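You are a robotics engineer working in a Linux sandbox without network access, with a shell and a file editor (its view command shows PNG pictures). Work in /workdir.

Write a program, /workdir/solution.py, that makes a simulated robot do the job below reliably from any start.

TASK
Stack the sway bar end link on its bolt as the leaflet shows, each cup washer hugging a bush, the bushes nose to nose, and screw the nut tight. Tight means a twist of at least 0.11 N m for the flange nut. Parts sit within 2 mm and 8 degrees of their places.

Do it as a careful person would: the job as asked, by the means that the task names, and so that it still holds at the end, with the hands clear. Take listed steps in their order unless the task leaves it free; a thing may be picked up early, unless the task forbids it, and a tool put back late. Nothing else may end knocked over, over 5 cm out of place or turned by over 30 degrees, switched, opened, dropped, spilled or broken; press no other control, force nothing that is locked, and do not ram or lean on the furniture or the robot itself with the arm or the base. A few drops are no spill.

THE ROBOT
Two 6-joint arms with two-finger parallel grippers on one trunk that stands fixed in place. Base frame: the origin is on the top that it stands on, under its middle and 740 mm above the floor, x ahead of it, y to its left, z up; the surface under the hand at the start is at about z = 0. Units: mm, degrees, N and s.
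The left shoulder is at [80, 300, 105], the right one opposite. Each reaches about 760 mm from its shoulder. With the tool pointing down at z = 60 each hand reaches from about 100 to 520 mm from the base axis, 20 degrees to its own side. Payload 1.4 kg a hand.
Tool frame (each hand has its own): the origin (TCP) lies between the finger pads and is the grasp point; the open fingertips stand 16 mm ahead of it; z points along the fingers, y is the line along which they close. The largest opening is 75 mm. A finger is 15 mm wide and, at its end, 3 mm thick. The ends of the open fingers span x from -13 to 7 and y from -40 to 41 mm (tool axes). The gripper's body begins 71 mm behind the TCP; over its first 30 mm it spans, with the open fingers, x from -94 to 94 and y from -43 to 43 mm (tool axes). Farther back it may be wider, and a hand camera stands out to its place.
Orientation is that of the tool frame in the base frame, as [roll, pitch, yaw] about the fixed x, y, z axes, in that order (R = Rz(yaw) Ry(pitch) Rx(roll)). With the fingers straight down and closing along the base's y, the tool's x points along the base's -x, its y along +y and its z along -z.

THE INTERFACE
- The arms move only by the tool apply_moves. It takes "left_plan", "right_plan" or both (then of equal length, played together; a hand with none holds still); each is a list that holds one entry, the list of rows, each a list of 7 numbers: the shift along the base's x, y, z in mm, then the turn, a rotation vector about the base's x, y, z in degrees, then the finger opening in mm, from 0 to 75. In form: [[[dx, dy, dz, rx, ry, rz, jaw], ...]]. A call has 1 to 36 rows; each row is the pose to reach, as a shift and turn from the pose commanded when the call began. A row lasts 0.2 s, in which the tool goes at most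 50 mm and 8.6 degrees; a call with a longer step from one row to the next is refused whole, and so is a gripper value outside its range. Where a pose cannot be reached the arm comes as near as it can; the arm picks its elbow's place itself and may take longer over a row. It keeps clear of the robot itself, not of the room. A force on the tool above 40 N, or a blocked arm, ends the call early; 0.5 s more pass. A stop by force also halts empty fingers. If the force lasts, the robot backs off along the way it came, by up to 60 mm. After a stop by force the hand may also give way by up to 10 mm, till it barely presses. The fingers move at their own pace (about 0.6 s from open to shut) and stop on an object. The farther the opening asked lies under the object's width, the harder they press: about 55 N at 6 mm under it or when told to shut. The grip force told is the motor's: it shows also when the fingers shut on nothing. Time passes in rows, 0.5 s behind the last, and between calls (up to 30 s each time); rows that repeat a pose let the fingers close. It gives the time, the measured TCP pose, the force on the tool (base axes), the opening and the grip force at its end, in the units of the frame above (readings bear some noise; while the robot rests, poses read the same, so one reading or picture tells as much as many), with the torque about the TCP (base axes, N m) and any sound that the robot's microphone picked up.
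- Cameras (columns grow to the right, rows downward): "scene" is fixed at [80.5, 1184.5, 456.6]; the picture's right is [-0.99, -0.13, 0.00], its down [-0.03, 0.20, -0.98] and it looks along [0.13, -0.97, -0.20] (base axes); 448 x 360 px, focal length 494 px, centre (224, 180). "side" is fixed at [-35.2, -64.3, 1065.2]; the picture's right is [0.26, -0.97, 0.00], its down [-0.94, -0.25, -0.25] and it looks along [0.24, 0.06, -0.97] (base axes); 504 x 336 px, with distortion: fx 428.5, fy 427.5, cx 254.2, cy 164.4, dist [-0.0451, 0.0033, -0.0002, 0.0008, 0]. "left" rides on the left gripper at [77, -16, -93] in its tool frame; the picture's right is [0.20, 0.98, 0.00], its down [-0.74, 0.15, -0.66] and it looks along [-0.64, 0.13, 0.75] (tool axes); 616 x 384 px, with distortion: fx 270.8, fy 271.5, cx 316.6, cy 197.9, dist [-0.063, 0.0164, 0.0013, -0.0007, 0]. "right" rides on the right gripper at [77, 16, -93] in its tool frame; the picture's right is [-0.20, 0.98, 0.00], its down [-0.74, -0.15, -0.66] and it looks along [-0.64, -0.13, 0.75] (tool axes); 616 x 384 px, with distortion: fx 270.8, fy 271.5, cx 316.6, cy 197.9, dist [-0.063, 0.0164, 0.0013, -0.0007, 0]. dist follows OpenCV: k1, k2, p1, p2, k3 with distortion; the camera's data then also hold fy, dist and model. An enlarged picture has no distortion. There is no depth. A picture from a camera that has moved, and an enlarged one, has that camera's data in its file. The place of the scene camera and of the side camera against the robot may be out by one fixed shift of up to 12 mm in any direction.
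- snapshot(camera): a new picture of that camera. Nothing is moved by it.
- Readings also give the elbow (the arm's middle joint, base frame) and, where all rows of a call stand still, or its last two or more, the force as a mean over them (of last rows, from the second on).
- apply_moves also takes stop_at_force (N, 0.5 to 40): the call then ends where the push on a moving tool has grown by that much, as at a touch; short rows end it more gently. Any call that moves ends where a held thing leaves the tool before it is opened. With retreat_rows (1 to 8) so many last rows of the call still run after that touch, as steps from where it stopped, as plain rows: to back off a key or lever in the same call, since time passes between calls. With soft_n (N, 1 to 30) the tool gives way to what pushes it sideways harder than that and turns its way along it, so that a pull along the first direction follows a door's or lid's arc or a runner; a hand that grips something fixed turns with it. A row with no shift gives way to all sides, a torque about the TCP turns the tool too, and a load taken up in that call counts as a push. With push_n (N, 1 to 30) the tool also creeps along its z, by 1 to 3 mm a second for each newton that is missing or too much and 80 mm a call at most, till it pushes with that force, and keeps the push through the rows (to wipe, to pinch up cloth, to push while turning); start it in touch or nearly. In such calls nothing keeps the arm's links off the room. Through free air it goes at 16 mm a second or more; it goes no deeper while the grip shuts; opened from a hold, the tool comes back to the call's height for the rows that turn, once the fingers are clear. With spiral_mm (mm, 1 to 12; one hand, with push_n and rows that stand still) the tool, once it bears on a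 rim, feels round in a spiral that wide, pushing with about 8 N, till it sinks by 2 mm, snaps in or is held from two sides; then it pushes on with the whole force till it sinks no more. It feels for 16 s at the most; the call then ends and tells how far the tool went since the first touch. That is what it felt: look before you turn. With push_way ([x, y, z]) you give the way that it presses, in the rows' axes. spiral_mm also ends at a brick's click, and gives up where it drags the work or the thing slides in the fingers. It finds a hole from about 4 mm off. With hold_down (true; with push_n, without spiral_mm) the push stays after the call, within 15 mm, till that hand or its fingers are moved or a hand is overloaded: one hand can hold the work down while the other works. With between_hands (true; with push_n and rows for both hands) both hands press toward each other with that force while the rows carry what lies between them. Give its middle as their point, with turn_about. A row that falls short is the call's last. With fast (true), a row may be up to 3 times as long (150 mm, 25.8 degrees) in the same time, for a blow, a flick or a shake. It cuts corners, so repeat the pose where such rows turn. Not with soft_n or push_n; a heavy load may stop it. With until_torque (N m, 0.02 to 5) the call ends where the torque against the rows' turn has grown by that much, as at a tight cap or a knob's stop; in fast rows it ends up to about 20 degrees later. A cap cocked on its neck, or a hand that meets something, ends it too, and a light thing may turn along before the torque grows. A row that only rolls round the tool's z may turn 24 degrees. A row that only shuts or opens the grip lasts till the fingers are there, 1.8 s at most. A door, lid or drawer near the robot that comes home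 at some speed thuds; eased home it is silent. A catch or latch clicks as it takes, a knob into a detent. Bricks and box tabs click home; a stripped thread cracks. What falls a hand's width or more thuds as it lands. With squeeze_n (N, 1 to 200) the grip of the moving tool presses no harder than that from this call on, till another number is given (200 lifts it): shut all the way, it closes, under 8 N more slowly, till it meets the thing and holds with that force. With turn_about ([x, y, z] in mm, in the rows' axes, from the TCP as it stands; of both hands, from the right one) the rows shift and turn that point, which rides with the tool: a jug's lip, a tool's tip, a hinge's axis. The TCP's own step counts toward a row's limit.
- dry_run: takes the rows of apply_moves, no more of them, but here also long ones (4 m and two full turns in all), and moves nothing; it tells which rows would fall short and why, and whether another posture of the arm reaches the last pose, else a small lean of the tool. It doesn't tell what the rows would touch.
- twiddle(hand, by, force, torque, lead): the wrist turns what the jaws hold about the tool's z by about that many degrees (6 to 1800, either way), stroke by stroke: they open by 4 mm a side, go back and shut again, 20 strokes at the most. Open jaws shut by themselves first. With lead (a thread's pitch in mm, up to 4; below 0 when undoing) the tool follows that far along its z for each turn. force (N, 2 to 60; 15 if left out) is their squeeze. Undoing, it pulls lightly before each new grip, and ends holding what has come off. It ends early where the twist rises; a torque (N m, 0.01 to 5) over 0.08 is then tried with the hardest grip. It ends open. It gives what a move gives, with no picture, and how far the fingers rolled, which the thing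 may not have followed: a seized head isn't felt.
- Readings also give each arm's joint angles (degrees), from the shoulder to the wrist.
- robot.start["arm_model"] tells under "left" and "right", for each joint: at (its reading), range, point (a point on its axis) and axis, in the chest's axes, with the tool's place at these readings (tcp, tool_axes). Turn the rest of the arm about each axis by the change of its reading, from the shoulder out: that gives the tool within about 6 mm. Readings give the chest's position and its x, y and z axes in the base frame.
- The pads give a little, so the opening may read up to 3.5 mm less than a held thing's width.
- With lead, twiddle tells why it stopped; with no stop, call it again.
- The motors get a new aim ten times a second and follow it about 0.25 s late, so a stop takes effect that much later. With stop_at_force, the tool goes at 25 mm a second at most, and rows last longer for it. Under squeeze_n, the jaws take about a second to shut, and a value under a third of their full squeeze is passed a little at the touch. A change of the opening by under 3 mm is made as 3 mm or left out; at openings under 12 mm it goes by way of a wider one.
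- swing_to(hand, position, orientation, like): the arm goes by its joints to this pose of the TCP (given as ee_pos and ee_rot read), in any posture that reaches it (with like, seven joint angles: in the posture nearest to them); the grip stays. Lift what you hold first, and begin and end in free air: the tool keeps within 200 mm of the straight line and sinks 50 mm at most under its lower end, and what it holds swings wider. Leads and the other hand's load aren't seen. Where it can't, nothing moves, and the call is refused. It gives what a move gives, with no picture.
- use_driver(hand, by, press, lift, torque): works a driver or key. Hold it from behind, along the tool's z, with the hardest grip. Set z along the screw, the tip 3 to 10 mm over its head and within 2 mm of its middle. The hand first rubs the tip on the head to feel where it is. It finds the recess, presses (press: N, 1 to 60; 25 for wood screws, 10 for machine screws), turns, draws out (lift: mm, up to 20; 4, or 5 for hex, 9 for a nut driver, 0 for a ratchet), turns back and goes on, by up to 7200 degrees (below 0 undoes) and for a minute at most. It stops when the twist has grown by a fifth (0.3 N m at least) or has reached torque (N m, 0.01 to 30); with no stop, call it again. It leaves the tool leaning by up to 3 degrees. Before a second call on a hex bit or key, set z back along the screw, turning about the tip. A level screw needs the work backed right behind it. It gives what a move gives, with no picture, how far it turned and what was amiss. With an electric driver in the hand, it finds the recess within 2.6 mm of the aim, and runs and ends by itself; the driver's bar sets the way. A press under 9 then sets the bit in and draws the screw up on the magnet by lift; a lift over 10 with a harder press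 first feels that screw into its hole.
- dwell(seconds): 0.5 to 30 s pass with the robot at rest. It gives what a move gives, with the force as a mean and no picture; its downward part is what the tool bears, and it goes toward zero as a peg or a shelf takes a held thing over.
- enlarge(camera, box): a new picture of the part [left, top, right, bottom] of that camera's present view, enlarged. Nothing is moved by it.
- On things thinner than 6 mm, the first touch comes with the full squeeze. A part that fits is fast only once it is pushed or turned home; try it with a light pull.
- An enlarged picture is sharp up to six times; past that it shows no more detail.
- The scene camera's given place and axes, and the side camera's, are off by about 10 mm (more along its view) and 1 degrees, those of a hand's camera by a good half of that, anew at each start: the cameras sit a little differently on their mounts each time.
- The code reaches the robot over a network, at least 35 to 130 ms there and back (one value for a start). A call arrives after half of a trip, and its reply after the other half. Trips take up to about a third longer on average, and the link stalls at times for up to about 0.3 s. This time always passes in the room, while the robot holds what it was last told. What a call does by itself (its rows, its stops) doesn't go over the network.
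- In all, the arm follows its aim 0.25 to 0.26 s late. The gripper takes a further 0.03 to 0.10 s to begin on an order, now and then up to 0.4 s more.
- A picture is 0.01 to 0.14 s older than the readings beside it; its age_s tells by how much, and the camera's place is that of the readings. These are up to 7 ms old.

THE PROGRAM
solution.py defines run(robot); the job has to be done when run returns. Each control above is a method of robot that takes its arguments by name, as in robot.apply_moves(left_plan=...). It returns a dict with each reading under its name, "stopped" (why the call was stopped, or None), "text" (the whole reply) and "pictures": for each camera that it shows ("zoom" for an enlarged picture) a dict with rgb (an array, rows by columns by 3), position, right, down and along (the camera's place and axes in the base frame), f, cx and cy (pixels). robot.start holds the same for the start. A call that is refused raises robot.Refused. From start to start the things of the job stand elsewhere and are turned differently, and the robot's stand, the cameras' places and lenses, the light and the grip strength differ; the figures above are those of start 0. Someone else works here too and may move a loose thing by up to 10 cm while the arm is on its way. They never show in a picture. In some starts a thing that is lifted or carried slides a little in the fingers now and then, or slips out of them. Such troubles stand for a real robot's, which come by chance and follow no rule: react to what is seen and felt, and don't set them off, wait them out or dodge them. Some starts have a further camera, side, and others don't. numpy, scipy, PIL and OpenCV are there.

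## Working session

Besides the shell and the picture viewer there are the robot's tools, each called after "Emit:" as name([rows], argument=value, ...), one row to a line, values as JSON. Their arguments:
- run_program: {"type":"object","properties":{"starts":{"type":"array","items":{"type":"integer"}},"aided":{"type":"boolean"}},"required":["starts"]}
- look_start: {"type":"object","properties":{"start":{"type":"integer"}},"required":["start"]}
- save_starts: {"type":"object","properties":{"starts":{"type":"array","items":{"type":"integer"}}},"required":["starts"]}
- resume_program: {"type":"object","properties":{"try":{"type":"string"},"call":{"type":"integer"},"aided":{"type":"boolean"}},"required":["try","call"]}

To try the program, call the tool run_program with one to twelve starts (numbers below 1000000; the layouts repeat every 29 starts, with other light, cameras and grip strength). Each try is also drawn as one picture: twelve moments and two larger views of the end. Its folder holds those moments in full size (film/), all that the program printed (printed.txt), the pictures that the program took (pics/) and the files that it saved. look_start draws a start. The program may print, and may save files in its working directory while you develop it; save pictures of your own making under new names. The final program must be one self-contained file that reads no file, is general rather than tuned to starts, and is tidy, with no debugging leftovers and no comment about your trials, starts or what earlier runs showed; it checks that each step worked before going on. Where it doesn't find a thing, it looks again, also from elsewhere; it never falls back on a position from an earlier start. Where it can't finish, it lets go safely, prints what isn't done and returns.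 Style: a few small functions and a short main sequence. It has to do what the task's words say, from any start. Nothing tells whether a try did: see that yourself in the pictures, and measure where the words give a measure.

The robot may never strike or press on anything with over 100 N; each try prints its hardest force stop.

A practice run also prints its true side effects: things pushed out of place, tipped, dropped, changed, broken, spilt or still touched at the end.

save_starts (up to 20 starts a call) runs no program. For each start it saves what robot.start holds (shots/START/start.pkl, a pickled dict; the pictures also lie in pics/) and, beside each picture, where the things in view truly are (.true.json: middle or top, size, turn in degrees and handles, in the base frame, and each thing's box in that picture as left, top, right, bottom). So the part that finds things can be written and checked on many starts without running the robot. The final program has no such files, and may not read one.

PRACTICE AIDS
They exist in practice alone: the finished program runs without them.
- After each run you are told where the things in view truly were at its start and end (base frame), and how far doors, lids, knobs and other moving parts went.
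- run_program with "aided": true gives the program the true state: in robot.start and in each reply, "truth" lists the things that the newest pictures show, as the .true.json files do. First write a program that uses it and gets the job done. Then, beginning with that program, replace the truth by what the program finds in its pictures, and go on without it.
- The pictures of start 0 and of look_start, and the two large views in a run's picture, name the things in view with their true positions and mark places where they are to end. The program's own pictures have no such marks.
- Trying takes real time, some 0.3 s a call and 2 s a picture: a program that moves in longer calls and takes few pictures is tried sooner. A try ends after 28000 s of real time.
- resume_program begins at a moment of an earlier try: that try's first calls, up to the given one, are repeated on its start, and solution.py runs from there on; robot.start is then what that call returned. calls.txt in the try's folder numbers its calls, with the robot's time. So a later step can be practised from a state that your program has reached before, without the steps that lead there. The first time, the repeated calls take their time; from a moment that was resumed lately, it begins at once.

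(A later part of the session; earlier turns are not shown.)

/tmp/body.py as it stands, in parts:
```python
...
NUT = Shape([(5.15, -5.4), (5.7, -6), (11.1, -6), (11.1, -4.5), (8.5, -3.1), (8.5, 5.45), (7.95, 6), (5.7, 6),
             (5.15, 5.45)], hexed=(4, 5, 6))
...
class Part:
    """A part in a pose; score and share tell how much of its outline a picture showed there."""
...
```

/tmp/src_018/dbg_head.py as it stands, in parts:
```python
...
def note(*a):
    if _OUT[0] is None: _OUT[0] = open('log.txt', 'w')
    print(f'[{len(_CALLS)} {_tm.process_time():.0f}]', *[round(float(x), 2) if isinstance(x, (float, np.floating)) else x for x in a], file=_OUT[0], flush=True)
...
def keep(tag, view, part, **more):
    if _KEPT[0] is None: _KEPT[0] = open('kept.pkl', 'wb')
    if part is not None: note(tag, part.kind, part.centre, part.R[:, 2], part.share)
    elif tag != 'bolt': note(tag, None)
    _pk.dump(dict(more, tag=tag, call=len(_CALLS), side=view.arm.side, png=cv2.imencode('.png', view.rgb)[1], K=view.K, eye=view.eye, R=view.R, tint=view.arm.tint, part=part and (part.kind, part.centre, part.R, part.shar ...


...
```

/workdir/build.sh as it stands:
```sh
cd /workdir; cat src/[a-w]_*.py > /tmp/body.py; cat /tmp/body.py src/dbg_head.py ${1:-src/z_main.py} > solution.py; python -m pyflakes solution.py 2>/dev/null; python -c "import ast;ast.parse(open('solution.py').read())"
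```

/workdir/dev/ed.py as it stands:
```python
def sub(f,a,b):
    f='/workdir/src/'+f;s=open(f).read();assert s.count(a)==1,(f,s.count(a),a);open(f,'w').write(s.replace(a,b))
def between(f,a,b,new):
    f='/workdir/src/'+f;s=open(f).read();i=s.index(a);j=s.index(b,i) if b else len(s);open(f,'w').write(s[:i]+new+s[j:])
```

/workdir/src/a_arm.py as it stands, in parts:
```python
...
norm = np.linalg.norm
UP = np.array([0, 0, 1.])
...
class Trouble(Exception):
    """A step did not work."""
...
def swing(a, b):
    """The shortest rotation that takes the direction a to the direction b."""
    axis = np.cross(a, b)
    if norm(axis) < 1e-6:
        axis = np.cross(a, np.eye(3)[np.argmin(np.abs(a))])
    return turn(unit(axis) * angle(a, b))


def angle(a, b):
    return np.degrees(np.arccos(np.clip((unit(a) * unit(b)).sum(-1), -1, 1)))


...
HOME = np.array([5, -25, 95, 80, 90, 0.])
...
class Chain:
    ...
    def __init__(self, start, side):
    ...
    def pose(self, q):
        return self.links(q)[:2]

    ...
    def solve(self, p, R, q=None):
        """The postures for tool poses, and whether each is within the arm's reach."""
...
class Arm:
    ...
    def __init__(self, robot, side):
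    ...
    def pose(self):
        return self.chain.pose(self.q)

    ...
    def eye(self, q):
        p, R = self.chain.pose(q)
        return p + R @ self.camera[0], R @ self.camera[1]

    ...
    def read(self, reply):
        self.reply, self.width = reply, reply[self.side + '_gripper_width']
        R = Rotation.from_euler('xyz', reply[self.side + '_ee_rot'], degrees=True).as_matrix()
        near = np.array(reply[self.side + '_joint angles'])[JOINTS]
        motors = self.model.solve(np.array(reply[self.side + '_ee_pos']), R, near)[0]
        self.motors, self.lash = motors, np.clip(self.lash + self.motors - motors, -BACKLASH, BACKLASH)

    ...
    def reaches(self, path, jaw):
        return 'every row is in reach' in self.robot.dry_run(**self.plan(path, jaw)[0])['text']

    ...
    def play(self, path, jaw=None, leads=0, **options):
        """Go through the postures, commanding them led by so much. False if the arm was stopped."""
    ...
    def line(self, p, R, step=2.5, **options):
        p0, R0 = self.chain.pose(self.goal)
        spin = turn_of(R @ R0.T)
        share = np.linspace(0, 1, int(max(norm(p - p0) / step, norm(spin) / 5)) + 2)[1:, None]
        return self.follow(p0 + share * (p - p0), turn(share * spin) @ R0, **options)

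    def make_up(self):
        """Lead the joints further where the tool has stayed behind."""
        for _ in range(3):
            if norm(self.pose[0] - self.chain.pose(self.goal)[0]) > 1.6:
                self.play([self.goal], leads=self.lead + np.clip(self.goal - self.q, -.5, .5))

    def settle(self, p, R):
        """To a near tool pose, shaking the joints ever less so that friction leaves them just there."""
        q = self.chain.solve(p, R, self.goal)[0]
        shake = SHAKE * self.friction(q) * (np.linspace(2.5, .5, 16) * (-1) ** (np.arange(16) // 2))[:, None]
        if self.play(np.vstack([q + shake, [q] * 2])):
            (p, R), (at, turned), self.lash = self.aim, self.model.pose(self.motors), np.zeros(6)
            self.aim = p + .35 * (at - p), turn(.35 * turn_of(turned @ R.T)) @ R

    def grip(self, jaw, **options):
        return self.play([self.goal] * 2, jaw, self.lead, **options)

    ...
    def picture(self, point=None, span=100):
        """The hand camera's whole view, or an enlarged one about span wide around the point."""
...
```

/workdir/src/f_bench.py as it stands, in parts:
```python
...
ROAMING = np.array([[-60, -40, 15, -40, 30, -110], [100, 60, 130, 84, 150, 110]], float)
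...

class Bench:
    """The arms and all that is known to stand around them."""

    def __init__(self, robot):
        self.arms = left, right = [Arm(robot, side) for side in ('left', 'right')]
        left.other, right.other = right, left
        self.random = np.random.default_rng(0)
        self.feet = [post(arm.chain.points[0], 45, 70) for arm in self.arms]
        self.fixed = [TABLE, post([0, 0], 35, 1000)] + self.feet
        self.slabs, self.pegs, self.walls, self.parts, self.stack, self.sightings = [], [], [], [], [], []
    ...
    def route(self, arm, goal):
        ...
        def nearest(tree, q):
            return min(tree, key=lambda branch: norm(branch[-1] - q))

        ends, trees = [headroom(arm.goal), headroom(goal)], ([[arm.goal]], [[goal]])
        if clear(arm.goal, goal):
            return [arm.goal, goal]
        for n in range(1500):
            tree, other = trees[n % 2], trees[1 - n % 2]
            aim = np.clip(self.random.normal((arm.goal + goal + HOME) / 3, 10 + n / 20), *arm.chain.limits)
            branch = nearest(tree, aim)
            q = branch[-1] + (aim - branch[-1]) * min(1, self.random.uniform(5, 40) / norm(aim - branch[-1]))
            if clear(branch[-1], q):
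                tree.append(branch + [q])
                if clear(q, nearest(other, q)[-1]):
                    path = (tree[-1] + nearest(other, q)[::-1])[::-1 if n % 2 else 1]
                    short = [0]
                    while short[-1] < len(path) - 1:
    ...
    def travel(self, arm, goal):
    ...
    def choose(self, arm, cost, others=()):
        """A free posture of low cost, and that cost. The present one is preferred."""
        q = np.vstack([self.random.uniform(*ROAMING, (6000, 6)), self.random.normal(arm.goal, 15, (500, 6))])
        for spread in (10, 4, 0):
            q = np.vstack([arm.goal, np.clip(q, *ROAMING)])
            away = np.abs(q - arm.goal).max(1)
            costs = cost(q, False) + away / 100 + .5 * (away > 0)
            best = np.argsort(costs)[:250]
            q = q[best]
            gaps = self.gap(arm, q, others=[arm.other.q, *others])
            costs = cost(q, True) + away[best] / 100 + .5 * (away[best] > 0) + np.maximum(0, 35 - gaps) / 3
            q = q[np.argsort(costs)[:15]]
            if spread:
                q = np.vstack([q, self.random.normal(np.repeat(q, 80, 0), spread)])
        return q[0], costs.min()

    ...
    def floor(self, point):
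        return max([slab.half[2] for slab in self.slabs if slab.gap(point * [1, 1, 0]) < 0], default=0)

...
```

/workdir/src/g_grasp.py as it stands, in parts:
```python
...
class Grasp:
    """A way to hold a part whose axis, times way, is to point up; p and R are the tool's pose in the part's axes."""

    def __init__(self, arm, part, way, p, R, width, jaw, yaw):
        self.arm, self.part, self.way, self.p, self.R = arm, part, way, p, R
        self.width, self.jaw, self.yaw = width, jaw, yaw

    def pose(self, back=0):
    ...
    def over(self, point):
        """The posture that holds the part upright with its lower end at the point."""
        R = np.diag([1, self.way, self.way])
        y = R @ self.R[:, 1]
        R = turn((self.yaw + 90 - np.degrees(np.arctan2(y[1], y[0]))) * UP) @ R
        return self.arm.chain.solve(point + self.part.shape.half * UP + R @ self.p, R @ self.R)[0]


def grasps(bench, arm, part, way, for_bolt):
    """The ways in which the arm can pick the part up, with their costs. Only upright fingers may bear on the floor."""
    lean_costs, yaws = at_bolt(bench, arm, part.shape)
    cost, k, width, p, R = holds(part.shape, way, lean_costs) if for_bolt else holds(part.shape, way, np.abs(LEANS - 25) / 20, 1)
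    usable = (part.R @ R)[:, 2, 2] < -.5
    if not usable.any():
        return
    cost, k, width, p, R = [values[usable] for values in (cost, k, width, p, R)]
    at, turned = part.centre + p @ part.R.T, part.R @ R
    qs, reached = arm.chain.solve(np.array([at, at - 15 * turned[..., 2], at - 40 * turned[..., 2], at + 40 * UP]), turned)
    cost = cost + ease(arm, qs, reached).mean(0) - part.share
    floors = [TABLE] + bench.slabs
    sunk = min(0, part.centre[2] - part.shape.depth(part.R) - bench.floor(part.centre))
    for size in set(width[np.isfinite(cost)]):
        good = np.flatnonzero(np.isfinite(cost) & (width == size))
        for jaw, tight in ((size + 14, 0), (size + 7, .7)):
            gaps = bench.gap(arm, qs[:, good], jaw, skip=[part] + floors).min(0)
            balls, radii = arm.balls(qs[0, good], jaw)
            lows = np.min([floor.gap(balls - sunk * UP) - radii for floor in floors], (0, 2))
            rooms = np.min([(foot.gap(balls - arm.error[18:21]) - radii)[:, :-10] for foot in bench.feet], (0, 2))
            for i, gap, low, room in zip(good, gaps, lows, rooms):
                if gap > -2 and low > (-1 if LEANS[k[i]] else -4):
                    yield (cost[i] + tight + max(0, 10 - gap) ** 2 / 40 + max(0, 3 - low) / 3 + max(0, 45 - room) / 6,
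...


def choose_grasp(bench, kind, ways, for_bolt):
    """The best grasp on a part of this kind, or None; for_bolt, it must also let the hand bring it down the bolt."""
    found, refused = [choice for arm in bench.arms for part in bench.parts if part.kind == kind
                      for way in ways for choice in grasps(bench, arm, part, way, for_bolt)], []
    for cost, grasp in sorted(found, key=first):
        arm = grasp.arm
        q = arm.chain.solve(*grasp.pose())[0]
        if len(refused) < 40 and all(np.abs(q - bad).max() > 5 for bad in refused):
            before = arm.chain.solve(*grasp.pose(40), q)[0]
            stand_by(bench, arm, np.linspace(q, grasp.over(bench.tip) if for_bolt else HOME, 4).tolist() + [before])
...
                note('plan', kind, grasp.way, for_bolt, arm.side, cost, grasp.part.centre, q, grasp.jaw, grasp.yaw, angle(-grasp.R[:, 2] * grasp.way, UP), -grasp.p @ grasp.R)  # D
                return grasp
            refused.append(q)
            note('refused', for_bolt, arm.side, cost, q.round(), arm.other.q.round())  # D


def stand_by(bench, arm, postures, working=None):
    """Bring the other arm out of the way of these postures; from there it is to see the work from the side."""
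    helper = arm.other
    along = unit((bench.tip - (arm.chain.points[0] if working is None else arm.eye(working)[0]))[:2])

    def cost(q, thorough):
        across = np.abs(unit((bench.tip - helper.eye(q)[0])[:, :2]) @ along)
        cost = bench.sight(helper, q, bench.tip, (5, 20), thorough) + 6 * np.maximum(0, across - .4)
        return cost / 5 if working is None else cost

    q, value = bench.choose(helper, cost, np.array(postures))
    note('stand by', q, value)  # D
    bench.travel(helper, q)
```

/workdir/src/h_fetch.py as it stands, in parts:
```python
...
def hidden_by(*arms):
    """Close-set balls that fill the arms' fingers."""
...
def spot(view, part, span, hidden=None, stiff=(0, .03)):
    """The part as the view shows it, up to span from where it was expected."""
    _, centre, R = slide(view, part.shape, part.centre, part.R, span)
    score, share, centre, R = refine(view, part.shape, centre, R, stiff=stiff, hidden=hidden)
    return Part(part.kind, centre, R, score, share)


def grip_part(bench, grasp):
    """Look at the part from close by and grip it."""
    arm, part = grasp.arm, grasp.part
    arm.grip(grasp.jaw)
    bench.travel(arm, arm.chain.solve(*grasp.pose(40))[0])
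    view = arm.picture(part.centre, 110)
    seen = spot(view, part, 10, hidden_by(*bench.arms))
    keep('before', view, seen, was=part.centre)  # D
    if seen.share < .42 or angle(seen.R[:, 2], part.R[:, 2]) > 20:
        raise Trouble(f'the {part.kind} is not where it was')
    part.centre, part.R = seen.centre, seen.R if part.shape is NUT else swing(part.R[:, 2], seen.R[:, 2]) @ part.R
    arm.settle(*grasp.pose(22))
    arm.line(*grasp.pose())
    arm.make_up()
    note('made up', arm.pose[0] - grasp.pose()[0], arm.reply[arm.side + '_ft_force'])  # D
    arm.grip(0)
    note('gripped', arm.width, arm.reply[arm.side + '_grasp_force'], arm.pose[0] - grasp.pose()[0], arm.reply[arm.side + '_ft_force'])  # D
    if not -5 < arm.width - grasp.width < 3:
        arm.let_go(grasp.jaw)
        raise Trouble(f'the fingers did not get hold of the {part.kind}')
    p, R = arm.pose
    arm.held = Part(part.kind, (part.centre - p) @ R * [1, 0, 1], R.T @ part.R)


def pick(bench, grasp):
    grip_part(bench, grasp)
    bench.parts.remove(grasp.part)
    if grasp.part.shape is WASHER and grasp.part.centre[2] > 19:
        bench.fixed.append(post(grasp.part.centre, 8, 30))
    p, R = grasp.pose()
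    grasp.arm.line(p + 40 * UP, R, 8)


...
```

```bash
cd /workdir; python - <<'E'
exec(open('dev/ed.py').read())
sub('f_bench.py','''            q = np.vstack([arm.goal, np.clip(q, *ROAMING)])
''','''            q = np.vstack([arm.goal, unfolded(np.clip(q, *ROAMING))])
''')
sub('f_bench.py','''aim = np.clip(self.random.normal((arm.goal + goal + HOME) / 3, 10 + n / 20), *arm.chain.limits)''','''aim = unfolded(np.clip(self.random.normal((arm.goal + goal + HOME) / 3, 10 + n / 20), *arm.chain.limits))''')
sub('f_bench.py','''class Bench:
''','''def unfolded(q):
    """The postures with the wrist bent no farther than keeps the hand off its own arm."""
    return q - np.maximum(0, q[..., 2:3] + q[..., 3:4] - 197) * np.eye(6)[3]


class Bench:
''')
between('a_arm.py','    def make_up','    def settle','''    def make_up(self):
        """Lead the joints further where the tool has stayed behind, and back where it has gone too far."""
        for _ in range(4):
            if norm(self.pose[0] - self.chain.pose(self.goal)[0]) > 1.6:
                behind = np.clip(self.goal - self.q, -.5, .5)
                back = (behind * self.lead < 0) & (np.abs(behind) > .15)
                self.play([self.goal], leads=np.where(back, -.3, 1) * self.lead + behind)

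''')
sub('g_grasp.py','''    def __init__(self, arm, part, way, p, R, width, jaw, yaw):
        self.arm, self.part, self.way, self.p, self.R = arm, part, way, p, R
        self.width, self.jaw, self.yaw = width, jaw, yaw
''','''    def __init__(self, arm, part, way, p, R, width, jaw, yaw):
        self.arm, self.part, self.way, self.p, self.R = arm, part, way, p, R
        self.width, self.jaw, self.yaw = width, jaw, yaw
''')
sub('g_grasp.py','''max(0, 45 - room) / 6,
                           Grasp(arm, part, way, p[i], R[i], size, jaw, yaws[k[i]]))''','''max(0, 45 - room) / 6,
                           qs[0, i], Grasp(arm, part, way, p[i], R[i], size, jaw, yaws[k[i]]))''')
sub('g_grasp.py','with their costs. Only','each with its cost and posture.\n\n    Only')
sub('g_grasp.py','may bear on the floor."""','may bear on the floor.\n    """')
between('g_grasp.py','    found, refused = [choice','def stand_by','''    found = [choice for arm in bench.arms for part in bench.parts if part.kind == kind
             for way in ways for choice in grasps(bench, arm, part, way, for_bolt)]
    for _ in range(40):
        if not found:
            return None
        cost, q, grasp = min(found, key=first)
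        arm = grasp.arm
        before = arm.chain.solve(*grasp.pose(40), q)[0]
        stand_by(bench, arm, np.linspace(q, grasp.over(bench.tip) if for_bolt else HOME, 4).tolist() + [before])
        if arm.reaches(np.vstack([np.linspace(arm.goal, HOME, 8), np.linspace(HOME, before, 12), [q]]), grasp.jaw):
            note('plan', kind, grasp.way, for_bolt, arm.side, cost, grasp.part.centre, q, grasp.jaw, grasp.yaw, angle(-grasp.R[:, 2] * grasp.way, UP), -grasp.p @ grasp.R)  # D
            return grasp
        note('refused', for_bolt, arm.side, cost, q.round(), arm.other.q.round())  # D
        found = [(cost + .2 * (other.arm is arm), posture, other) for cost, posture, other in found if np.abs(posture - q).max() > 5]


''')
between('h_fetch.py','''    """Look at the part from close by and grip it."""''','def pick(','''    """Look at the part from close by and grip it; if the fingers miss it, once more."""
    arm, part = grasp.arm, grasp.part
    arm.grip(grasp.jaw)
    bench.travel(arm, arm.chain.solve(*grasp.pose(40))[0])
    for _ in range(2):
        view = arm.picture(part.centre, 110)
        seen = spot(view, part, 10, hidden_by(*bench.arms))
        keep('before', view, seen, was=part.centre)  # D
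        if seen.share < .42 or angle(seen.R[:, 2], part.R[:, 2]) > 20:
            raise Trouble(f'the {part.kind} is not where it was')
        part.centre, part.R = seen.centre, seen.R if part.shape is NUT else swing(part.R[:, 2], seen.R[:, 2]) @ part.R
        arm.settle(*grasp.pose(22))
        arm.line(*grasp.pose())
        arm.make_up()
        note('made up', arm.pose[0] - grasp.pose()[0], arm.reply[arm.side + '_ft_force'])  # D
        arm.grip(0)
        note('gripped', arm.width, arm.reply[arm.side + '_grasp_force'], arm.pose[0] - grasp.pose()[0], arm.reply[arm.side + '_ft_force'])  # D
        if -5 < arm.width - grasp.width < 3:
            p, R = arm.pose
            arm.held = Part(part.kind, (part.centre - p) @ R * [1, 0, 1], R.T @ part.R)
            return
        arm.grip(grasp.jaw)
        arm.line(*grasp.pose(40), 6)
    raise Trouble(f'the fingers did not get hold of the {part.kind}')


''')
E
sh build.sh
```

```text
(no output)
```

Emit:
run_program(starts=[49,50,51,52,53,55,56,57,70,72,181,210])

```text
start 49: the program ran to its end; ended at 1590 s after 908 calls; force stops 0; side effects: none; picture: runs/030_start49/film.png
truly, at the start (base frame, mm): cup washer middle [129.0, 161.0, 27.0], turned -56.0 degrees; blue link bush middle [418.0, -291.0, 10.0], turned 46.0 degrees; blue link bush middle [231.0, -348.0, 22.0], turned -88.0 degrees; cup washer middle [162.0, 111.0, 24.0], turned -56.0 degrees; spacer tube middle [432.0, -212.0, 23.0], turned 41.0 degrees; cup washer middle [209.0, 142.0, 27.0], turned -56.0 degrees; yellow link bush middle [324.0, -203.0, 15.0], turned 109.0 degrees; yellow link bush middle [287.0, -346.0, 22.0], turned -88.0 degrees; cup washer middle [176.0, 192.0, 24.0], turned -56.0 degrees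; flange nut middle [386.0, -55.0, 6.0], turned -72.0 degrees; bush board middle [257.0, -287.0, 11.0], turned -88.0 degrees; end link leaflet middle [581.0, -146.0, 133.0], turned -95.0 degrees; washer board middle [186.0, 126.0, 15.0], turned -56.0 degrees
truly, at the end (base frame, mm): cup washer middle [304.0, -30.0, 135.0], turned -98.0 degrees; blue link bush middle [305.0, -30.0, 56.0], turned 67.0 degrees; blue link bush middle [305.0, -30.0, 75.0], turned -98.0 degrees; cup washer middle [305.0, -30.0, 84.0], turned -81.0 degrees; spacer tube middle [305.0, -29.0, 110.0], turned 87.0 degrees; cup washer middle [304.0, -30.0, 47.0], turned -144.0 degrees; yellow link bush middle [305.0, -30.0, 163.0], turned 162.0 degrees; yellow link bush middle [305.0, -30.0, 144.0], turned -169.0 degrees; cup washer middle [304.0, -30.0, 172.0], turned -87.0 degrees; flange nut middle [305.0, -30.0, 181.0], turned -99.0 degrees; bush board middle [255.0, -286.0, 11.0], turned -89.0 degrees; washer board middle [185.0, 126.0, 15.0], turned -56.0 degrees; end link leaflet middle [581.0, -146.0, 133.0], turned -95.0 degrees
Attempt 1: the washer slipped in the fingers.
Attempt 1: no yellow bush lies where a hand can take it.
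Attempt 2: the yellow bush slipped in the fingers.
The end link is stacked and its nut is tight.

start 50: the program ran to its end; ended at 1301 s after 697 calls; force stops 0; side effects: none; picture: runs/030_start50/film.png
truly, at the start (base frame, mm): cup washer middle [309.0, 296.0, 27.0], turned -65.0 degrees; blue link bush middle [234.0, -320.0, 10.0], turned -140.0 degrees; blue link bush middle [297.0, -270.0, 22.0], turned -90.0 degrees; cup washer middle [335.0, 242.0, 24.0], turned -65.0 degrees; spacer tube middle [336.0, -87.0, 23.0], turned 59.0 degrees; cup washer middle [385.0, 265.0, 27.0], turned -65.0 degrees; yellow link bush middle [428.0, -322.0, 10.0], turned 177.0 degrees; yellow link bush middle [353.0, -270.0, 22.0], turned -90.0 degrees; cup washer middle [360.0, 320.0, 24.0], turned -65.0 degrees; flange nut middle [442.0, -56.0, 6.0], turned 67.0 degrees; washer board middle [360.0, 254.0, 15.0], turned -65.0 degrees; bush board middle [325.0, -210.0, 11.0], turned -90.0 degrees; end link leaflet middle [590.0, -63.0, 133.0], turned -91.0 degrees
truly, at the end (base frame, mm): cup washer middle [305.0, 20.0, 135.0], turned 180.0 degrees; blue link bush middle [305.0, 20.0, 56.0], turned 4.0 degrees; blue link bush middle [305.0, 20.0, 75.0], turned 11.0 degrees; cup washer middle [305.0, 19.0, 84.0], turned -171.0 degrees; spacer tube middle [305.0, 20.0, 110.0], turned 123.0 degrees; cup washer middle [304.0, 20.0, 48.0], turned -118.0 degrees; yellow link bush middle [305.0, 20.0, 144.0], turned -99.0 degrees; yellow link bush middle [305.0, 20.0, 163.0], turned -20.0 degrees; cup washer middle [305.0, 20.0, 172.0], turned -166.0 degrees; flange nut middle [305.0, 20.0, 181.0], turned 119.0 degrees; washer board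 middle [361.0, 253.0, 15.0], turned -65.0 degrees; bush board middle [325.0, -210.0, 11.0], turned -90.0 degrees; end link leaflet middle [590.0, -63.0, 133.0], turned -91.0 degrees
Attempt 1: the tube slipped in the fingers.
The end link is stacked and its nut is tight.

start 51: the program ran to its end; ended at 1093 s after 579 calls; force stops 0; side effects: none; picture: runs/030_start51/film.png
truly, at the start (base frame, mm): cup washer middle [225.0, 163.0, 27.0], turned -62.0 degrees; blue link bush middle [426.0, -486.0, 10.0], turned 2.0 degrees; blue link bush middle [185.0, -402.0, 22.0], turned -120.0 degrees; cup washer middle [253.0, 110.0, 24.0], turned -62.0 degrees; spacer tube middle [433.0, -252.0, 23.0], turned 153.0 degrees; cup washer middle [302.0, 137.0, 27.0], turned -62.0 degrees; yellow link bush middle [223.0, -88.0, 10.0], turned -139.0 degrees; yellow link bush middle [234.0, -430.0, 22.0], turned -120.0 degrees; cup washer middle [274.0, 190.0, 24.0], turned -62.0 degrees; flange nut middle [386.0, -86.0, 6.0], turned 90.0 degrees; bush board middle [240.0, -364.0, 11.0], turned -120.0 degrees; washer board middle [278.0, 124.0, 15.0], turned -62.0 degrees
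truly, at the end (base frame, mm): cup washer middle [304.0, -130.0, 48.0], turned -98.0 degrees; blue link bush middle [305.0, -130.0, 56.0], turned 64.0 degrees; blue link bush middle [305.0, -130.0, 75.0], turned -102.0 degrees; cup washer middle [305.0, -130.0, 84.0], turned -87.0 degrees; spacer tube middle [305.0, -130.0, 110.0], turned -143.0 degrees; cup washer middle [305.0, -130.0, 135.0], turned -83.0 degrees; yellow link bush middle [305.0, -130.0, 144.0], turned -82.0 degrees; yellow link bush middle [305.0, -130.0, 163.0], turned -94.0 degrees; cup washer middle [306.0, -130.0, 172.0], turned -86.0 degrees; flange nut middle [305.0, -130.0, 181.0], turned 10.0 degrees; bush board middle [239.0, -363.0, 11.0], turned -121.0 degrees; washer board middle [277.0, 122.0, 15.0], turned -61.0 degrees; end link leaflet middle [581.0, -150.0, 133.0], turned -84.0 degrees
The end link is stacked and its nut is tight.

start 52: the program ran to its end; ended at 1177 s after 670 calls; force stops 0; side effects: none; picture: runs/030_start52/film.png
truly, at the start (base frame, mm): cup washer middle [254.0, 205.0, 27.0], turned -105.0 degrees; blue link bush middle [266.0, 0.0, 10.0], turned 139.0 degrees; blue link bush middle [355.0, -331.0, 22.0], turned -71.0 degrees; cup washer middle [239.0, 147.0, 24.0], turned -105.0 degrees; spacer tube middle [204.0, -43.0, 23.0], turned -75.0 degrees; cup washer middle [293.0, 133.0, 27.0], turned -105.0 degrees; yellow link bush middle [233.0, -418.0, 10.0], turned -76.0 degrees; yellow link bush middle [408.0, -313.0, 22.0], turned -71.0 degrees; cup washer middle [308.0, 191.0, 24.0], turned -105.0 degrees; flange nut middle [378.0, 96.0, 6.0], turned 129.0 degrees; bush board middle [362.0, -265.0, 11.0],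 turned -71.0 degrees; washer board middle [266.0, 140.0, 15.0], turned -105.0 degrees; end link leaflet middle [585.0, -53.0, 133.0], turned -83.0 degrees
truly, at the end (base frame, mm): cup washer middle [305.0, -80.0, 135.0], turned 158.0 degrees; blue link bush middle [305.0, -80.0, 56.0], turned 117.0 degrees; blue link bush middle [305.0, -80.0, 75.0], turned -72.0 degrees; cup washer middle [305.0, -80.0, 84.0], turned 152.0 degrees; spacer tube middle [305.0, -80.0, 110.0], turned -33.0 degrees; cup washer middle [304.0, -80.0, 48.0], turned 177.0 degrees; yellow link bush middle [305.0, -80.0, 144.0], turned -103.0 degrees; yellow link bush middle [305.0, -80.0, 163.0], turned -32.0 degrees; cup washer middle [306.0, -80.0, 172.0], turned 174.0 degrees; flange nut middle [305.0, -80.0, 181.0], turned 71.0 degrees; bush board middle [361.0, -265.0, 11.0], turned -72.0 degrees; washer board middle [265.0, 140.0, 15.0], turned -105.0 degrees; end link leaflet middle [585.0, -53.0, 133.0], turned -83.0 degrees
Attempt 1: the yellow bush is not where it was.
The end link is stacked and its nut is tight.

start 53: the program ran to its end; ended at 1161 s after 584 calls; force stops 0; side effects: none; picture: runs/030_start53/film.png
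truly, at the start (base frame, mm): cup washer middle [203.0, 335.0, 27.0], turned -67.0 degrees; blue link bush middle [158.0, -118.0, 10.0], turned 68.0 degrees; blue link bush middle [223.0, -230.0, 22.0], turned -92.0 degrees; cup washer middle [227.0, 280.0, 24.0], turned -67.0 degrees; spacer tube middle [381.0, -6.0, 23.0], turned 13.0 degrees; cup washer middle [278.0, 302.0, 27.0], turned -67.0 degrees; yellow link bush middle [358.0, -224.0, 10.0], turned -106.0 degrees; yellow link bush middle [279.0, -233.0, 22.0], turned -92.0 degrees; cup washer middle [254.0, 357.0, 24.0], turned -67.0 degrees; flange nut middle [199.0, 127.0, 6.0], turned 16.0 degrees; washer board middle [253.0, 291.0, 15.0], turned -67.0 degrees; bush board middle [253.0, -172.0, 11.0], turned -92.0 degrees; end link leaflet middle [538.0, 18.0, 133.0], turned -91.0 degrees
truly, at the end (base frame, mm): cup washer middle [255.0, 21.0, 135.0], turned 152.0 degrees; blue link bush middle [255.0, 20.0, 56.0], turned 88.0 degrees; blue link bush middle [255.0, 20.0, 75.0], turned 24.0 degrees; cup washer middle [255.0, 20.0, 84.0], turned 167.0 degrees; spacer tube middle [255.0, 20.0, 110.0], turned -2.0 degrees; cup washer middle [255.0, 20.0, 48.0], turned 164.0 degrees; yellow link bush middle [255.0, 20.0, 144.0], turned -105.0 degrees; yellow link bush middle [255.0, 20.0, 163.0], turned 4.0 degrees; cup washer middle [255.0, 20.0, 172.0], turned 165.0 degrees; flange nut middle [255.0, 20.0, 181.0], turned 6.0 degrees; washer board middle [252.0, 291.0, 15.0], turned -66.0 degrees; bush board middle [253.0, -171.0, 11.0], turned -92.0 degrees; end link leaflet middle [538.0, 18.0, 133.0], turned -91.0 degrees
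The end link is stacked and its nut is tight.

start 55: the program ran to its end; ended at 1073 s after 568 calls; force stops 0; side effects: none; picture: runs/030_start55/film.png
truly, at the start (base frame, mm): cup washer middle [172.0, 183.0, 27.0], turned -99.0 degrees; blue link bush middle [256.0, -72.0, 10.0], turned -88.0 degrees; blue link bush middle [259.0, -445.0, 22.0], turned -82.0 degrees; cup washer middle [162.0, 123.0, 24.0], turned -99.0 degrees; spacer tube middle [422.0, -383.0, 23.0], turned -170.0 degrees; cup washer middle [218.0, 114.0, 27.0], turned -99.0 degrees; yellow link bush middle [361.0, -56.0, 10.0], turned -151.0 degrees; yellow link bush middle [314.0, -438.0, 22.0], turned -82.0 degrees; cup washer middle [227.0, 173.0, 24.0], turned -99.0 degrees; flange nut middle [287.0, -228.0, 6.0], turned -136.0 degrees; bush board middle [278.0, -382.0, 11.0], turned -82.0 degrees; end link leaflet middle [504.0, -56.0, 133.0], turned -91.0 degrees; washer board middle [190.0, 119.0, 15.0], turned -99.0 degrees; nylon cam middle [360.0, 705.0, 13.0], turned -90.0 degrees
truly, at the end (base frame, mm): cup washer middle [305.0, -130.0, 135.0], turned 177.0 degrees; blue link bush middle [305.0, -130.0, 56.0], turned -23.0 degrees; blue link bush middle [305.0, -130.0, 75.0], turned -79.0 degrees; cup washer middle [305.0, -130.0, 84.0], turned -147.0 degrees; spacer tube middle [305.0, -130.0, 110.0], turned -138.0 degrees; cup washer middle [305.0, -130.0, 48.0], turned -130.0 degrees; yellow link bush middle [305.0, -130.0, 144.0], turned -112.0 degrees; yellow link bush middle [305.0, -130.0, 163.0], turned -59.0 degrees; cup washer middle [305.0, -130.0, 172.0], turned -99.0 degrees; flange nut middle [305.0, -130.0, 181.0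], turned 126.0 degrees; bush board middle [278.0, -382.0, 11.0], turned -82.0 degrees; washer board middle [189.0, 118.0, 15.0], turned -99.0 degrees; end link leaflet middle [504.0, -56.0, 133.0], turned -91.0 degrees
The end link is stacked and its nut is tight.

start 56: the program ran to its end; ended at 2787 s after 1739 calls; force stops 0; side effects: none; picture: runs/030_start56/film.png
truly, at the start (base frame, mm): cup washer middle [212.0, 386.0, 27.0], turned -92.0 degrees; blue link bush middle [204.0, -57.0, 10.0], turned 74.0 degrees; blue link bush middle [327.0, -231.0, 22.0], turned -81.0 degrees; cup washer middle [211.0, 326.0, 24.0], turned -92.0 degrees; spacer tube middle [274.0, -308.0, 23.0], turned 54.0 degrees; cup washer middle [267.0, 325.0, 27.0], turned -92.0 degrees; yellow link bush middle [222.0, 133.0, 10.0], turned 73.0 degrees; yellow link bush middle [382.0, -222.0, 22.0], turned -81.0 degrees; cup washer middle [268.0, 385.0, 24.0], turned -92.0 degrees; flange nut middle [345.0, -23.0, 6.0], turned 72.0 degrees; end link leaflet middle [545.0, 202.0, 133.0], turned -98.0 degrees; bush board middle [345.0, -167.0, 11.0], turned -81.0 degrees; washer board middle [239.0, 326.0, 15.0], turned -92.0 degrees
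truly, at the end (base frame, mm): cup washer middle [305.0, 70.0, 135.0], turned -79.0 degrees; blue link bush middle [305.0, 70.0, 56.0], turned 110.0 degrees; blue link bush middle [305.0, 70.0, 75.0], turned -92.0 degrees; cup washer middle [305.0, 70.0, 84.0], turned 143.0 degrees; spacer tube middle [305.0, 71.0, 110.0], turned -168.0 degrees; yellow link bush middle [305.0, 70.0, 144.0], turned -9.0 degrees; yellow link bush middle [305.0, 70.0, 163.0], turned 8.0 degrees; cup washer middle [305.0, 71.0, 172.0], turned -76.0 degrees; flange nut middle [305.0, 70.0, 181.0], turned 52.0 degrees; washer board middle [238.0, 326.0, 15.0], turned -92.0 degrees; bush board middle [345.0, -167.0, 11.0], turned -82.0 degrees; end link leaflet middle [545.0, 202.0, 133.0], turned -98.0 degrees
Attempt 1: the washer did not go onto the bolt.
Attempt 1: no tube lies where a hand can take it.
Attempt 2: no tube lies where a hand can take it.
Attempt 1: the yellow bush is not seen on the stack.
Attempt 1: the washer is not seen on the stack.
Attempt 2: the washer is not where it was.
Attempt 1: the fingers did not get hold of the nut.
The end link is stacked and its nut is tight.

start 57: the program ran to its end; ended at 1304 s after 726 calls; force stops 0; side effects: none; picture: runs/030_start57/film.png
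truly, at the start (base frame, mm): cup washer middle [301.0, 199.0, 27.0], turned -84.0 degrees; blue link bush middle [148.0, -77.0, 10.0], turned 68.0 degrees; blue link bush middle [228.0, -368.0, 22.0], turned -95.0 degrees; cup washer middle [308.0, 140.0, 24.0], turned -84.0 degrees; spacer tube middle [197.0, -55.0, 23.0], turned -2.0 degrees; cup washer middle [363.0, 146.0, 27.0], turned -84.0 degrees; yellow link bush middle [291.0, 9.0, 10.0], turned 101.0 degrees; yellow link bush middle [284.0, -373.0, 22.0], turned -95.0 degrees; cup washer middle [357.0, 205.0, 24.0], turned -84.0 degrees; flange nut middle [119.0, 13.0, 6.0], turned 7.0 degrees; bush board middle [261.0, -311.0, 11.0], turned -95.0 degrees; washer board middle [336.0, 143.0, 15.0], turned -84.0 degrees; end link leaflet middle [540.0, -23.0, 133.0], turned -96.0 degrees
truly, at the end (base frame, mm): cup washer middle [255.0, -80.0, 135.0], turned 157.0 degrees; blue link bush middle [255.0, -80.0, 56.0], turned 78.0 degrees; blue link bush middle [255.0, -80.0, 75.0], turned -77.0 degrees; cup washer middle [254.0, -80.0, 172.0], turned 130.0 degrees; spacer tube middle [255.0, -80.0, 110.0], turned -25.0 degrees; cup washer middle [255.0, -80.0, 47.0], turned -153.0 degrees; yellow link bush middle [255.0, -80.0, 144.0], turned 139.0 degrees; yellow link bush middle [255.0, -80.0, 163.0], turned -88.0 degrees; cup washer middle [255.0, -81.0, 84.0], turned -167.0 degrees; flange nut middle [255.0, -80.0, 181.0], turned -37.0 degrees; bush board middle [260.0, -310.0, 11.0], turned -96.0 degrees; washer board middle [335.0, 143.0, 15.0], turned -83.0 degrees; end link leaflet middle [540.0, -23.0, 133.0], turned -96.0 degrees
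Attempt 1: the washer slipped in the fingers.
The end link is stacked and its nut is tight.

start 70: the program ran to its end; ended at 2020 s after 1376 calls; force stops 0; side effects: none; picture: runs/030_start70/film.png
truly, at the start (base frame, mm): cup washer middle [170.0, 445.0, 27.0], turned -90.0 degrees; blue link bush middle [375.0, 189.0, 10.0], turned -10.0 degrees; blue link bush middle [172.0, -71.0, 22.0], turned -115.0 degrees; cup washer middle [170.0, 385.0, 24.0], turned -90.0 degrees; spacer tube middle [183.0, 8.0, 35.0], turned -78.0 degrees; cup washer middle [226.0, 386.0, 27.0], turned -90.0 degrees; yellow link bush middle [416.0, -142.0, 10.0], turned -38.0 degrees; yellow link bush middle [222.0, -94.0, 22.0], turned -115.0 degrees; cup washer middle [226.0, 446.0, 24.0], turned -90.0 degrees; flange nut middle [396.0, 435.0, 6.0], turned -172.0 degrees; washer board middle [198.0, 385.0, 15.0], turned -90.0 degrees; bush board middle [222.0, -28.0, 11.0], turned -115.0 degrees; nylon cam middle [360.0, 1005.0, 13.0], turned -90.0 degrees
truly, at the end (base frame, mm): cup washer middle [304.0, 170.0, 135.0], turned -89.0 degrees; blue link bush middle [305.0, 170.0, 56.0], turned 44.0 degrees; blue link bush middle [305.0, 170.0, 75.0], turned -78.0 degrees; cup washer middle [305.0, 171.0, 84.0], turned -63.0 degrees; spacer tube middle [305.0, 170.0, 110.0], turned 44.0 degrees; cup washer middle [304.0, 170.0, 47.0], turned -78.0 degrees; yellow link bush middle [305.0, 170.0, 144.0], turned 50.0 degrees; yellow link bush middle [305.0, 170.0, 163.0], turned -78.0 degrees; cup washer middle [305.0, 170.0, 172.0], turned 67.0 degrees; flange nut middle [396.0, 435.0, 6.0], turned -172.0 degrees; washer board middle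 [195.0, 383.0, 15.0], turned -90.0 degrees; bush board middle [222.0, -28.0, 11.0], turned -115.0 degrees; end link leaflet middle [592.0, 223.0, 133.0], turned -88.0 degrees
Attempt 1: the washer slipped in the fingers.
Attempt 1: the washer slipped in the fingers.
Attempt 2: the washer could not be lined up with the bolt.
Attempt 3: the washer is not where it was.
Attempt 1: no nut lies where a hand can take it.
Attempt 2: no nut lies where a hand can take it.
Attempt 3: no nut lies where a hand can take it.
Attempt 4: no nut lies where a hand can take it.
Attempt 5: no nut lies where a hand can take it.
Not done. Still to fit: nut

start 72: the program ran to its end; ended at 1117 s after 611 calls; force stops 0; side effects: none; picture: runs/030_start72/film.png
truly, at the start (base frame, mm): cup washer middle [219.0, 500.0, 27.0], turned -110.0 degrees; blue link bush middle [289.0, 259.0, 10.0], turned -85.0 degrees; blue link bush middle [205.0, -119.0, 22.0], turned -55.0 degrees; cup washer middle [198.0, 444.0, 24.0], turned -110.0 degrees; spacer tube middle [356.0, 271.0, 23.0], turned -26.0 degrees; cup washer middle [251.0, 425.0, 27.0], turned -110.0 degrees; yellow link bush middle [271.0, 94.0, 10.0], turned -176.0 degrees; yellow link bush middle [251.0, -87.0, 22.0], turned -55.0 degrees; cup washer middle [271.0, 481.0, 24.0], turned -110.0 degrees; flange nut middle [499.0, 471.0, 6.0], turned -51.0 degrees; washer board middle [225.0, 434.0, 15.0], turned -110.0 degrees; bush board middle [193.0, -54.0, 11.0], turned -55.0 degrees; nylon cam middle [360.0, 1005.0, 13.0], turned -90.0 degrees
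truly, at the end (base frame, mm): cup washer middle [305.0, 170.0, 48.0], turned -130.0 degrees; blue link bush middle [305.0, 170.0, 56.0], turned -26.0 degrees; blue link bush middle [305.0, 170.0, 75.0], turned 26.0 degrees; cup washer middle [305.0, 170.0, 172.0], turned 94.0 degrees; spacer tube middle [306.0, 170.0, 110.0], turned 38.0 degrees; cup washer middle [305.0, 170.0, 135.0], turned -88.0 degrees; yellow link bush middle [305.0, 170.0, 144.0], turned 123.0 degrees; yellow link bush middle [305.0, 170.0, 163.0], turned 19.0 degrees; cup washer middle [306.0, 170.0, 84.0], turned -110.0 degrees; flange nut middle [305.0, 170.0, 181.0], turned -115.0 degrees; washer board middle [224.0, 433.0, 15.0], turned -110.0 degrees; bush board middle [193.0, -53.0, 11.0], turned -55.0 degrees; end link leaflet middle [573.0, 192.0, 133.0], turned -96.0 degrees
The end link is stacked and its nut is tight.

start 181: the program ran to its end; ended at 1200 s after 655 calls; force stops 0; side effects: none; picture: runs/030_start181/film.png
truly, at the start (base frame, mm): cup washer middle [297.0, 260.0, 27.0], turned -90.0 degrees; blue link bush middle [329.0, -418.0, 10.0], turned -93.0 degrees; blue link bush middle [371.0, -334.0, 22.0], turned -84.0 degrees; cup washer middle [297.0, 200.0, 24.0], turned -90.0 degrees; spacer tube middle [336.0, 48.0, 8.0], turned 1.0 degrees; cup washer middle [353.0, 200.0, 27.0], turned -90.0 degrees; yellow link bush middle [470.0, -278.0, 10.0], turned 160.0 degrees; yellow link bush middle [427.0, -328.0, 22.0], turned -84.0 degrees; cup washer middle [353.0, 260.0, 24.0], turned -90.0 degrees; flange nut middle [162.0, 247.0, 6.0], turned 34.0 degrees; bush board middle [392.0, -271.0, 11.0], turned -84.0 degrees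; washer board middle [325.0, 200.0, 15.0], turned -90.0 degrees; end link leaflet middle [520.0, 64.0, 133.0], turned -84.0 degrees
truly, at the end (base frame, mm): cup washer middle [304.0, -30.0, 135.0], turned 163.0 degrees; blue link bush middle [305.0, -30.0, 56.0], turned -77.0 degrees; blue link bush middle [305.0, -30.0, 75.0], turned -69.0 degrees; cup washer middle [305.0, -30.0, 172.0], turned -55.0 degrees; spacer tube middle [304.0, -30.0, 110.0], turned -60.0 degrees; cup washer middle [305.0, -30.0, 47.0], turned -139.0 degrees; yellow link bush middle [305.0, -30.0, 144.0], turned -158.0 degrees; yellow link bush middle [305.0, -30.0, 163.0], turned -15.0 degrees; cup washer middle [305.0, -30.0, 84.0], turned 177.0 degrees; flange nut middle [305.0, -30.0, 181.0], turned -78.0 degrees; washer board middle [324.0, 200.0, 15.0], turned -90.0 degrees; bush board middle [391.0, -271.0, 11.0], turned -84.0 degrees; end link leaflet middle [520.0, 64.0, 133.0], turned -84.0 degrees
The end link is stacked and its nut is tight.

start 210: the program ran to its end; ended at 1164 s after 650 calls; force stops 0; side effects: none; picture: runs/030_start210/film.png
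truly, at the start (base frame, mm): cup washer middle [297.0, 260.0, 27.0], turned -90.0 degrees; blue link bush middle [329.0, -418.0, 10.0], turned -93.0 degrees; blue link bush middle [371.0, -334.0, 22.0], turned -84.0 degrees; cup washer middle [297.0, 200.0, 24.0], turned -90.0 degrees; spacer tube middle [336.0, 48.0, 8.0], turned 1.0 degrees; cup washer middle [353.0, 200.0, 27.0], turned -90.0 degrees; yellow link bush middle [470.0, -278.0, 10.0], turned 160.0 degrees; yellow link bush middle [427.0, -328.0, 22.0], turned -84.0 degrees; cup washer middle [353.0, 260.0, 24.0], turned -90.0 degrees; bush board middle [392.0, -271.0, 11.0], turned -84.0 degrees; washer board middle [325.0, 200.0, 15.0], turned -90.0 degrees; end link leaflet middle [520.0, 64.0, 133.0], turned -84.0 degrees
truly, at the end (base frame, mm): cup washer middle [305.0, -30.0, 48.0], turned 175.0 degrees; blue link bush middle [305.0, -30.0, 56.0], turned -99.0 degrees; blue link bush middle [305.0, -30.0, 75.0], turned -64.0 degrees; cup washer middle [304.0, -30.0, 84.0], turned -62.0 degrees; spacer tube middle [305.0, -29.0, 110.0], turned 131.0 degrees; cup washer middle [305.0, -30.0, 135.0], turned -52.0 degrees; yellow link bush middle [305.0, -30.0, 144.0], turned -133.0 degrees; yellow link bush middle [305.0, -30.0, 163.0], turned -20.0 degrees; cup washer middle [305.0, -30.0, 172.0], turned 174.0 degrees; flange nut middle [305.0, -30.0, 181.0], turned -59.0 degrees; washer board middle [324.0, 200.0, 15.0], turned -90.0 degrees; bush board middle [391.0, -271.0, 11.0], turned -84.0 degrees; end link leaflet middle [520.0, 64.0, 133.0], turned -84.0 degrees
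The end link is stacked and its nut is tight.
```

```bash
cd /workdir; grep -v -E "travel|stand by|look|find None|held|beside|made up" runs/030_start56/log.txt | cut -c1-150 | sed -n '14,75p'
```

```text
[123 36] checkpoint 0 123
[126 39] plan washer 1 True left -0.64 [265.37 329.48  29.26] [  6.33  -7.62 133.11  60.51 118.47  95.2 ] 47.3 -42.12 30.0 [ 0.85  0.   10.34]
[130 39] before washer [266.56 328.33  30.13] [ 0.02 -0.01  1.  ] 0.78
[135 39] gripped 31.7 57.9 [-0.29  1.05  0.17] [0.0, 0.8, -0.3]
[144 40] align [ 2.74 -0.32] 0.25 [-0.1  1.9] [307.68  73.04 188.  ] [-2.08 -0.1   6.78] 7.15 [-0.42 -1.04 -1.17]
[146 40] aligned [0.12 0.36 0.07]
[147 40] entered [-0.35  0.53 -1.36] [-0.2, -0.4, -0.1]
[148 40] on washer [307.45  73.29 179.56] [ 0.01 -0.    1.  ] 0.67
[148 40] on [  0.04   0.06 -11.6 ] 0.34
[149 40] carried [-1.21  0.6   0.08] [1.0, -1.2, 0.0] [0.0, 0.05, -0.01]
[155 41] seat washer [308.08  70.27  43.24] [-0.02 -0.02  1.  ] 0.63
[155 41] seat [ 1.26 -0.47 -5.4 ] 0.88
[158 41] seat washer [308.03  71.79  42.55] [-0.02 -0.01  1.  ] 0.49
[158 41] seat [ 0.6  -0.14 -4.75] 0.91
[158 41] checkpoint 1 158
[161 42] plan blue bush 1 True left -0.26 [206.96 -61.8    6.51] [ 62.59  14.91 116.95  21.76  74.28 -27.43] 42.0 -42.05 30.0 [-0.   -0.   12.87]
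[166 43] before blue bush [203.28 -54.84  11.05] [ 0.02 -0.01  1.  ] 0.75
[171 43] gripped 27.4 57.9 [-1.27  0.42  0.01] [-0.4, 1.9, 0.0]
[181 44] align [0.17 0.53] 0.26 [ 0.1 -0.8] [307.31  73.23 188.  ] [-0.19 -0.58  6.9 ] 6.9 [-0.53 -0.37 -1.06]
[181 44] aligned [-0.07 -0.54 -1.07]
[182 44] entered [ 1.49 -1.44  0.99] [1.6, -0.1, 1.4]
[183 45] on blue bush [308.98  71.72 188.94] [-0.01  0.    1.  ] 0.75
[183 45] on [-0.18 -0.27 -7.37] 0.47
[184 45] carried [ 0.68 -0.81  0.5 ] [0.8, -1.1, 1.3] [0.02, 0.03, 0.03]
[191 45] seat blue bush [307.13  72.8   56.13] [ 0.02 -0.01  1.  ] 0.59
[191 45] seat [-0.19 -0.42  0.04] 0.94
[191 45] checkpoint 2 191
[194 46] plan blue bush -1 True right 0.47 [ 330.09 -232.04   18.5 ] [  1.94  -4.75 132.34  38.69  57.55 -63.32] 42.0 57.76 35.0 [-1.07 -0.   11.18]
[198 46] before blue bush [ 331.72 -231.34   16.93] [ 0.02 -0.01 -1.  ] 0.8
[201 46] gripped 27.0 58.4 [-0.18 -0.36  0.1 ] [0.0, 0.4, 0.5]
[210 47] align [-1.08 -3.5 ] 0.6 [ 0.5 -0.1] [307.68  73.04 188.  ] [-0.05  1.93  4.58] 3.84 [ 0.59  1.88 -3.38]
[213 48] align [-0.62 -1.42] 0.11 [ 1.1 -0.1] [307.72  73.02 188.  ] [ 0.12 -0.92  7.38] 6.58 [ 1.31  0.68 -1.37]
[215 48] aligned [-0.15 -0.02  2.58]
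[216 48] entered [-0.44 -0.2   5.26] [1.5, 1.1, 2.8]
[217 48] wiggled 2.5 [-1.11 -0.78  4.46] [-0.8, -2.0, -0.5]
[218 48] wiggled 3.5 [-1.36 -0.87  3.98] [-3.6, -3.7, -1.9]
[219 48] wiggled 4.5 [-2.08 -0.33  4.19] [-0.4, -1.5, -0.6]
[220 48] on blue bush [305.73  71.18 192.56] [-0.01 -0.   -1.  ] 0.74
[220 48] on [-0.37  0.29 -5.98] 0.47
[221 48] carried [-1.5  -2.05 10.07] [0.3, 0.2, 0.6] [0.03, 0.04, 0.04]
[227 48] seat blue bush [307.54  70.28  71.05] [ 0.01 -0.   -1.  ] 0.74
[227 48] seat [ 0.76 -0.29 -5.8 ] 0.97
[230 49] seat blue bush [307.67  72.1   70.82] [ 0.01  0.01 -1.  ] 0.55
[230 49] seat [ 0.22 -0.07 -4.47] 0.99
[230 49] checkpoint 3 230
[233 51] plan washer -1 True left -0.42 [266.01 388.28  27.47] [-33.56 -10.65 137.18  47.74  59.66 -75.12] 47.3 -42.05 30.0 [-1.85  0.    5.66]
[237 51] before washer [268.3  390.59  27.02] [-0.02  0.01 -1.  ] 0.74
[241 51] gripped 33.1 57.9 [0.67 0.93 0.8 ] [-1.8, 2.2, 5.2]
[252 52] align [ 3.18 -2.78] 0.34 [-0.3 -0.6] [307.68  73.04 188.  ] [0.18 0.8  7.11] 8.84 [ 0.16  0.83 -0.83]
[255 53] align [-0.61  0.2 ] 0.04 [ 0.  -0.4] [307.51  73.16 188.  ] [ 4.23 -2.7   5.88] 7.82 [ 0.62 -0.6  -0.33]
[255 53] aligned [ 0.61 -0.21 -0.17]
[256 53] entered [ 0.55 -0.28  8.88] [0.2, 0.5, 4.4]
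[257 53] wiggled 2.5 [ 3.63 -2.31  9.6 ] [1.2, 0.7, 2.9]
[258 53] wiggled 3.5 [ 2.56 -1.02  9.12] [0.4, -0.5, 3.0]
[259 53] wiggled 4.5 [-2.29  3.05  1.67] [0.1, -0.7, -0.1]
[265 54] align [ 3.81 -1.44] 0.27 [-0.6  0.1] [307.68  73.28 188.  ] [ 0.52 -1.04  8.79] 10.88 [ 0.62 -0.89  0.78]
[268 54] align [-0.29 -0.68] 0.31 [0.  0.1] [307.72  73.25 188.  ] [ 4.11 -1.99  4.09] 6.1 [-0.28  0.49 -1.75]
[268 54] aligned [ 0.32  0.64 -1.86]
[269 54] entered [ 1.22 -0.5   9.03] [0.1, 0.6, 3.9]
[270 54] wiggled 2.5 [ 3.74 -1.99  9.3 ] [0.2, -0.9, 2.0]
[271 54] wiggled 3.5 [0.61 0.39 8.95] [0.4, -1.3, 1.3]
[272 54] wiggled 4.5 [ 0.8  -0.35  9.3 ] [0.8, 0.2, 2.8]
```

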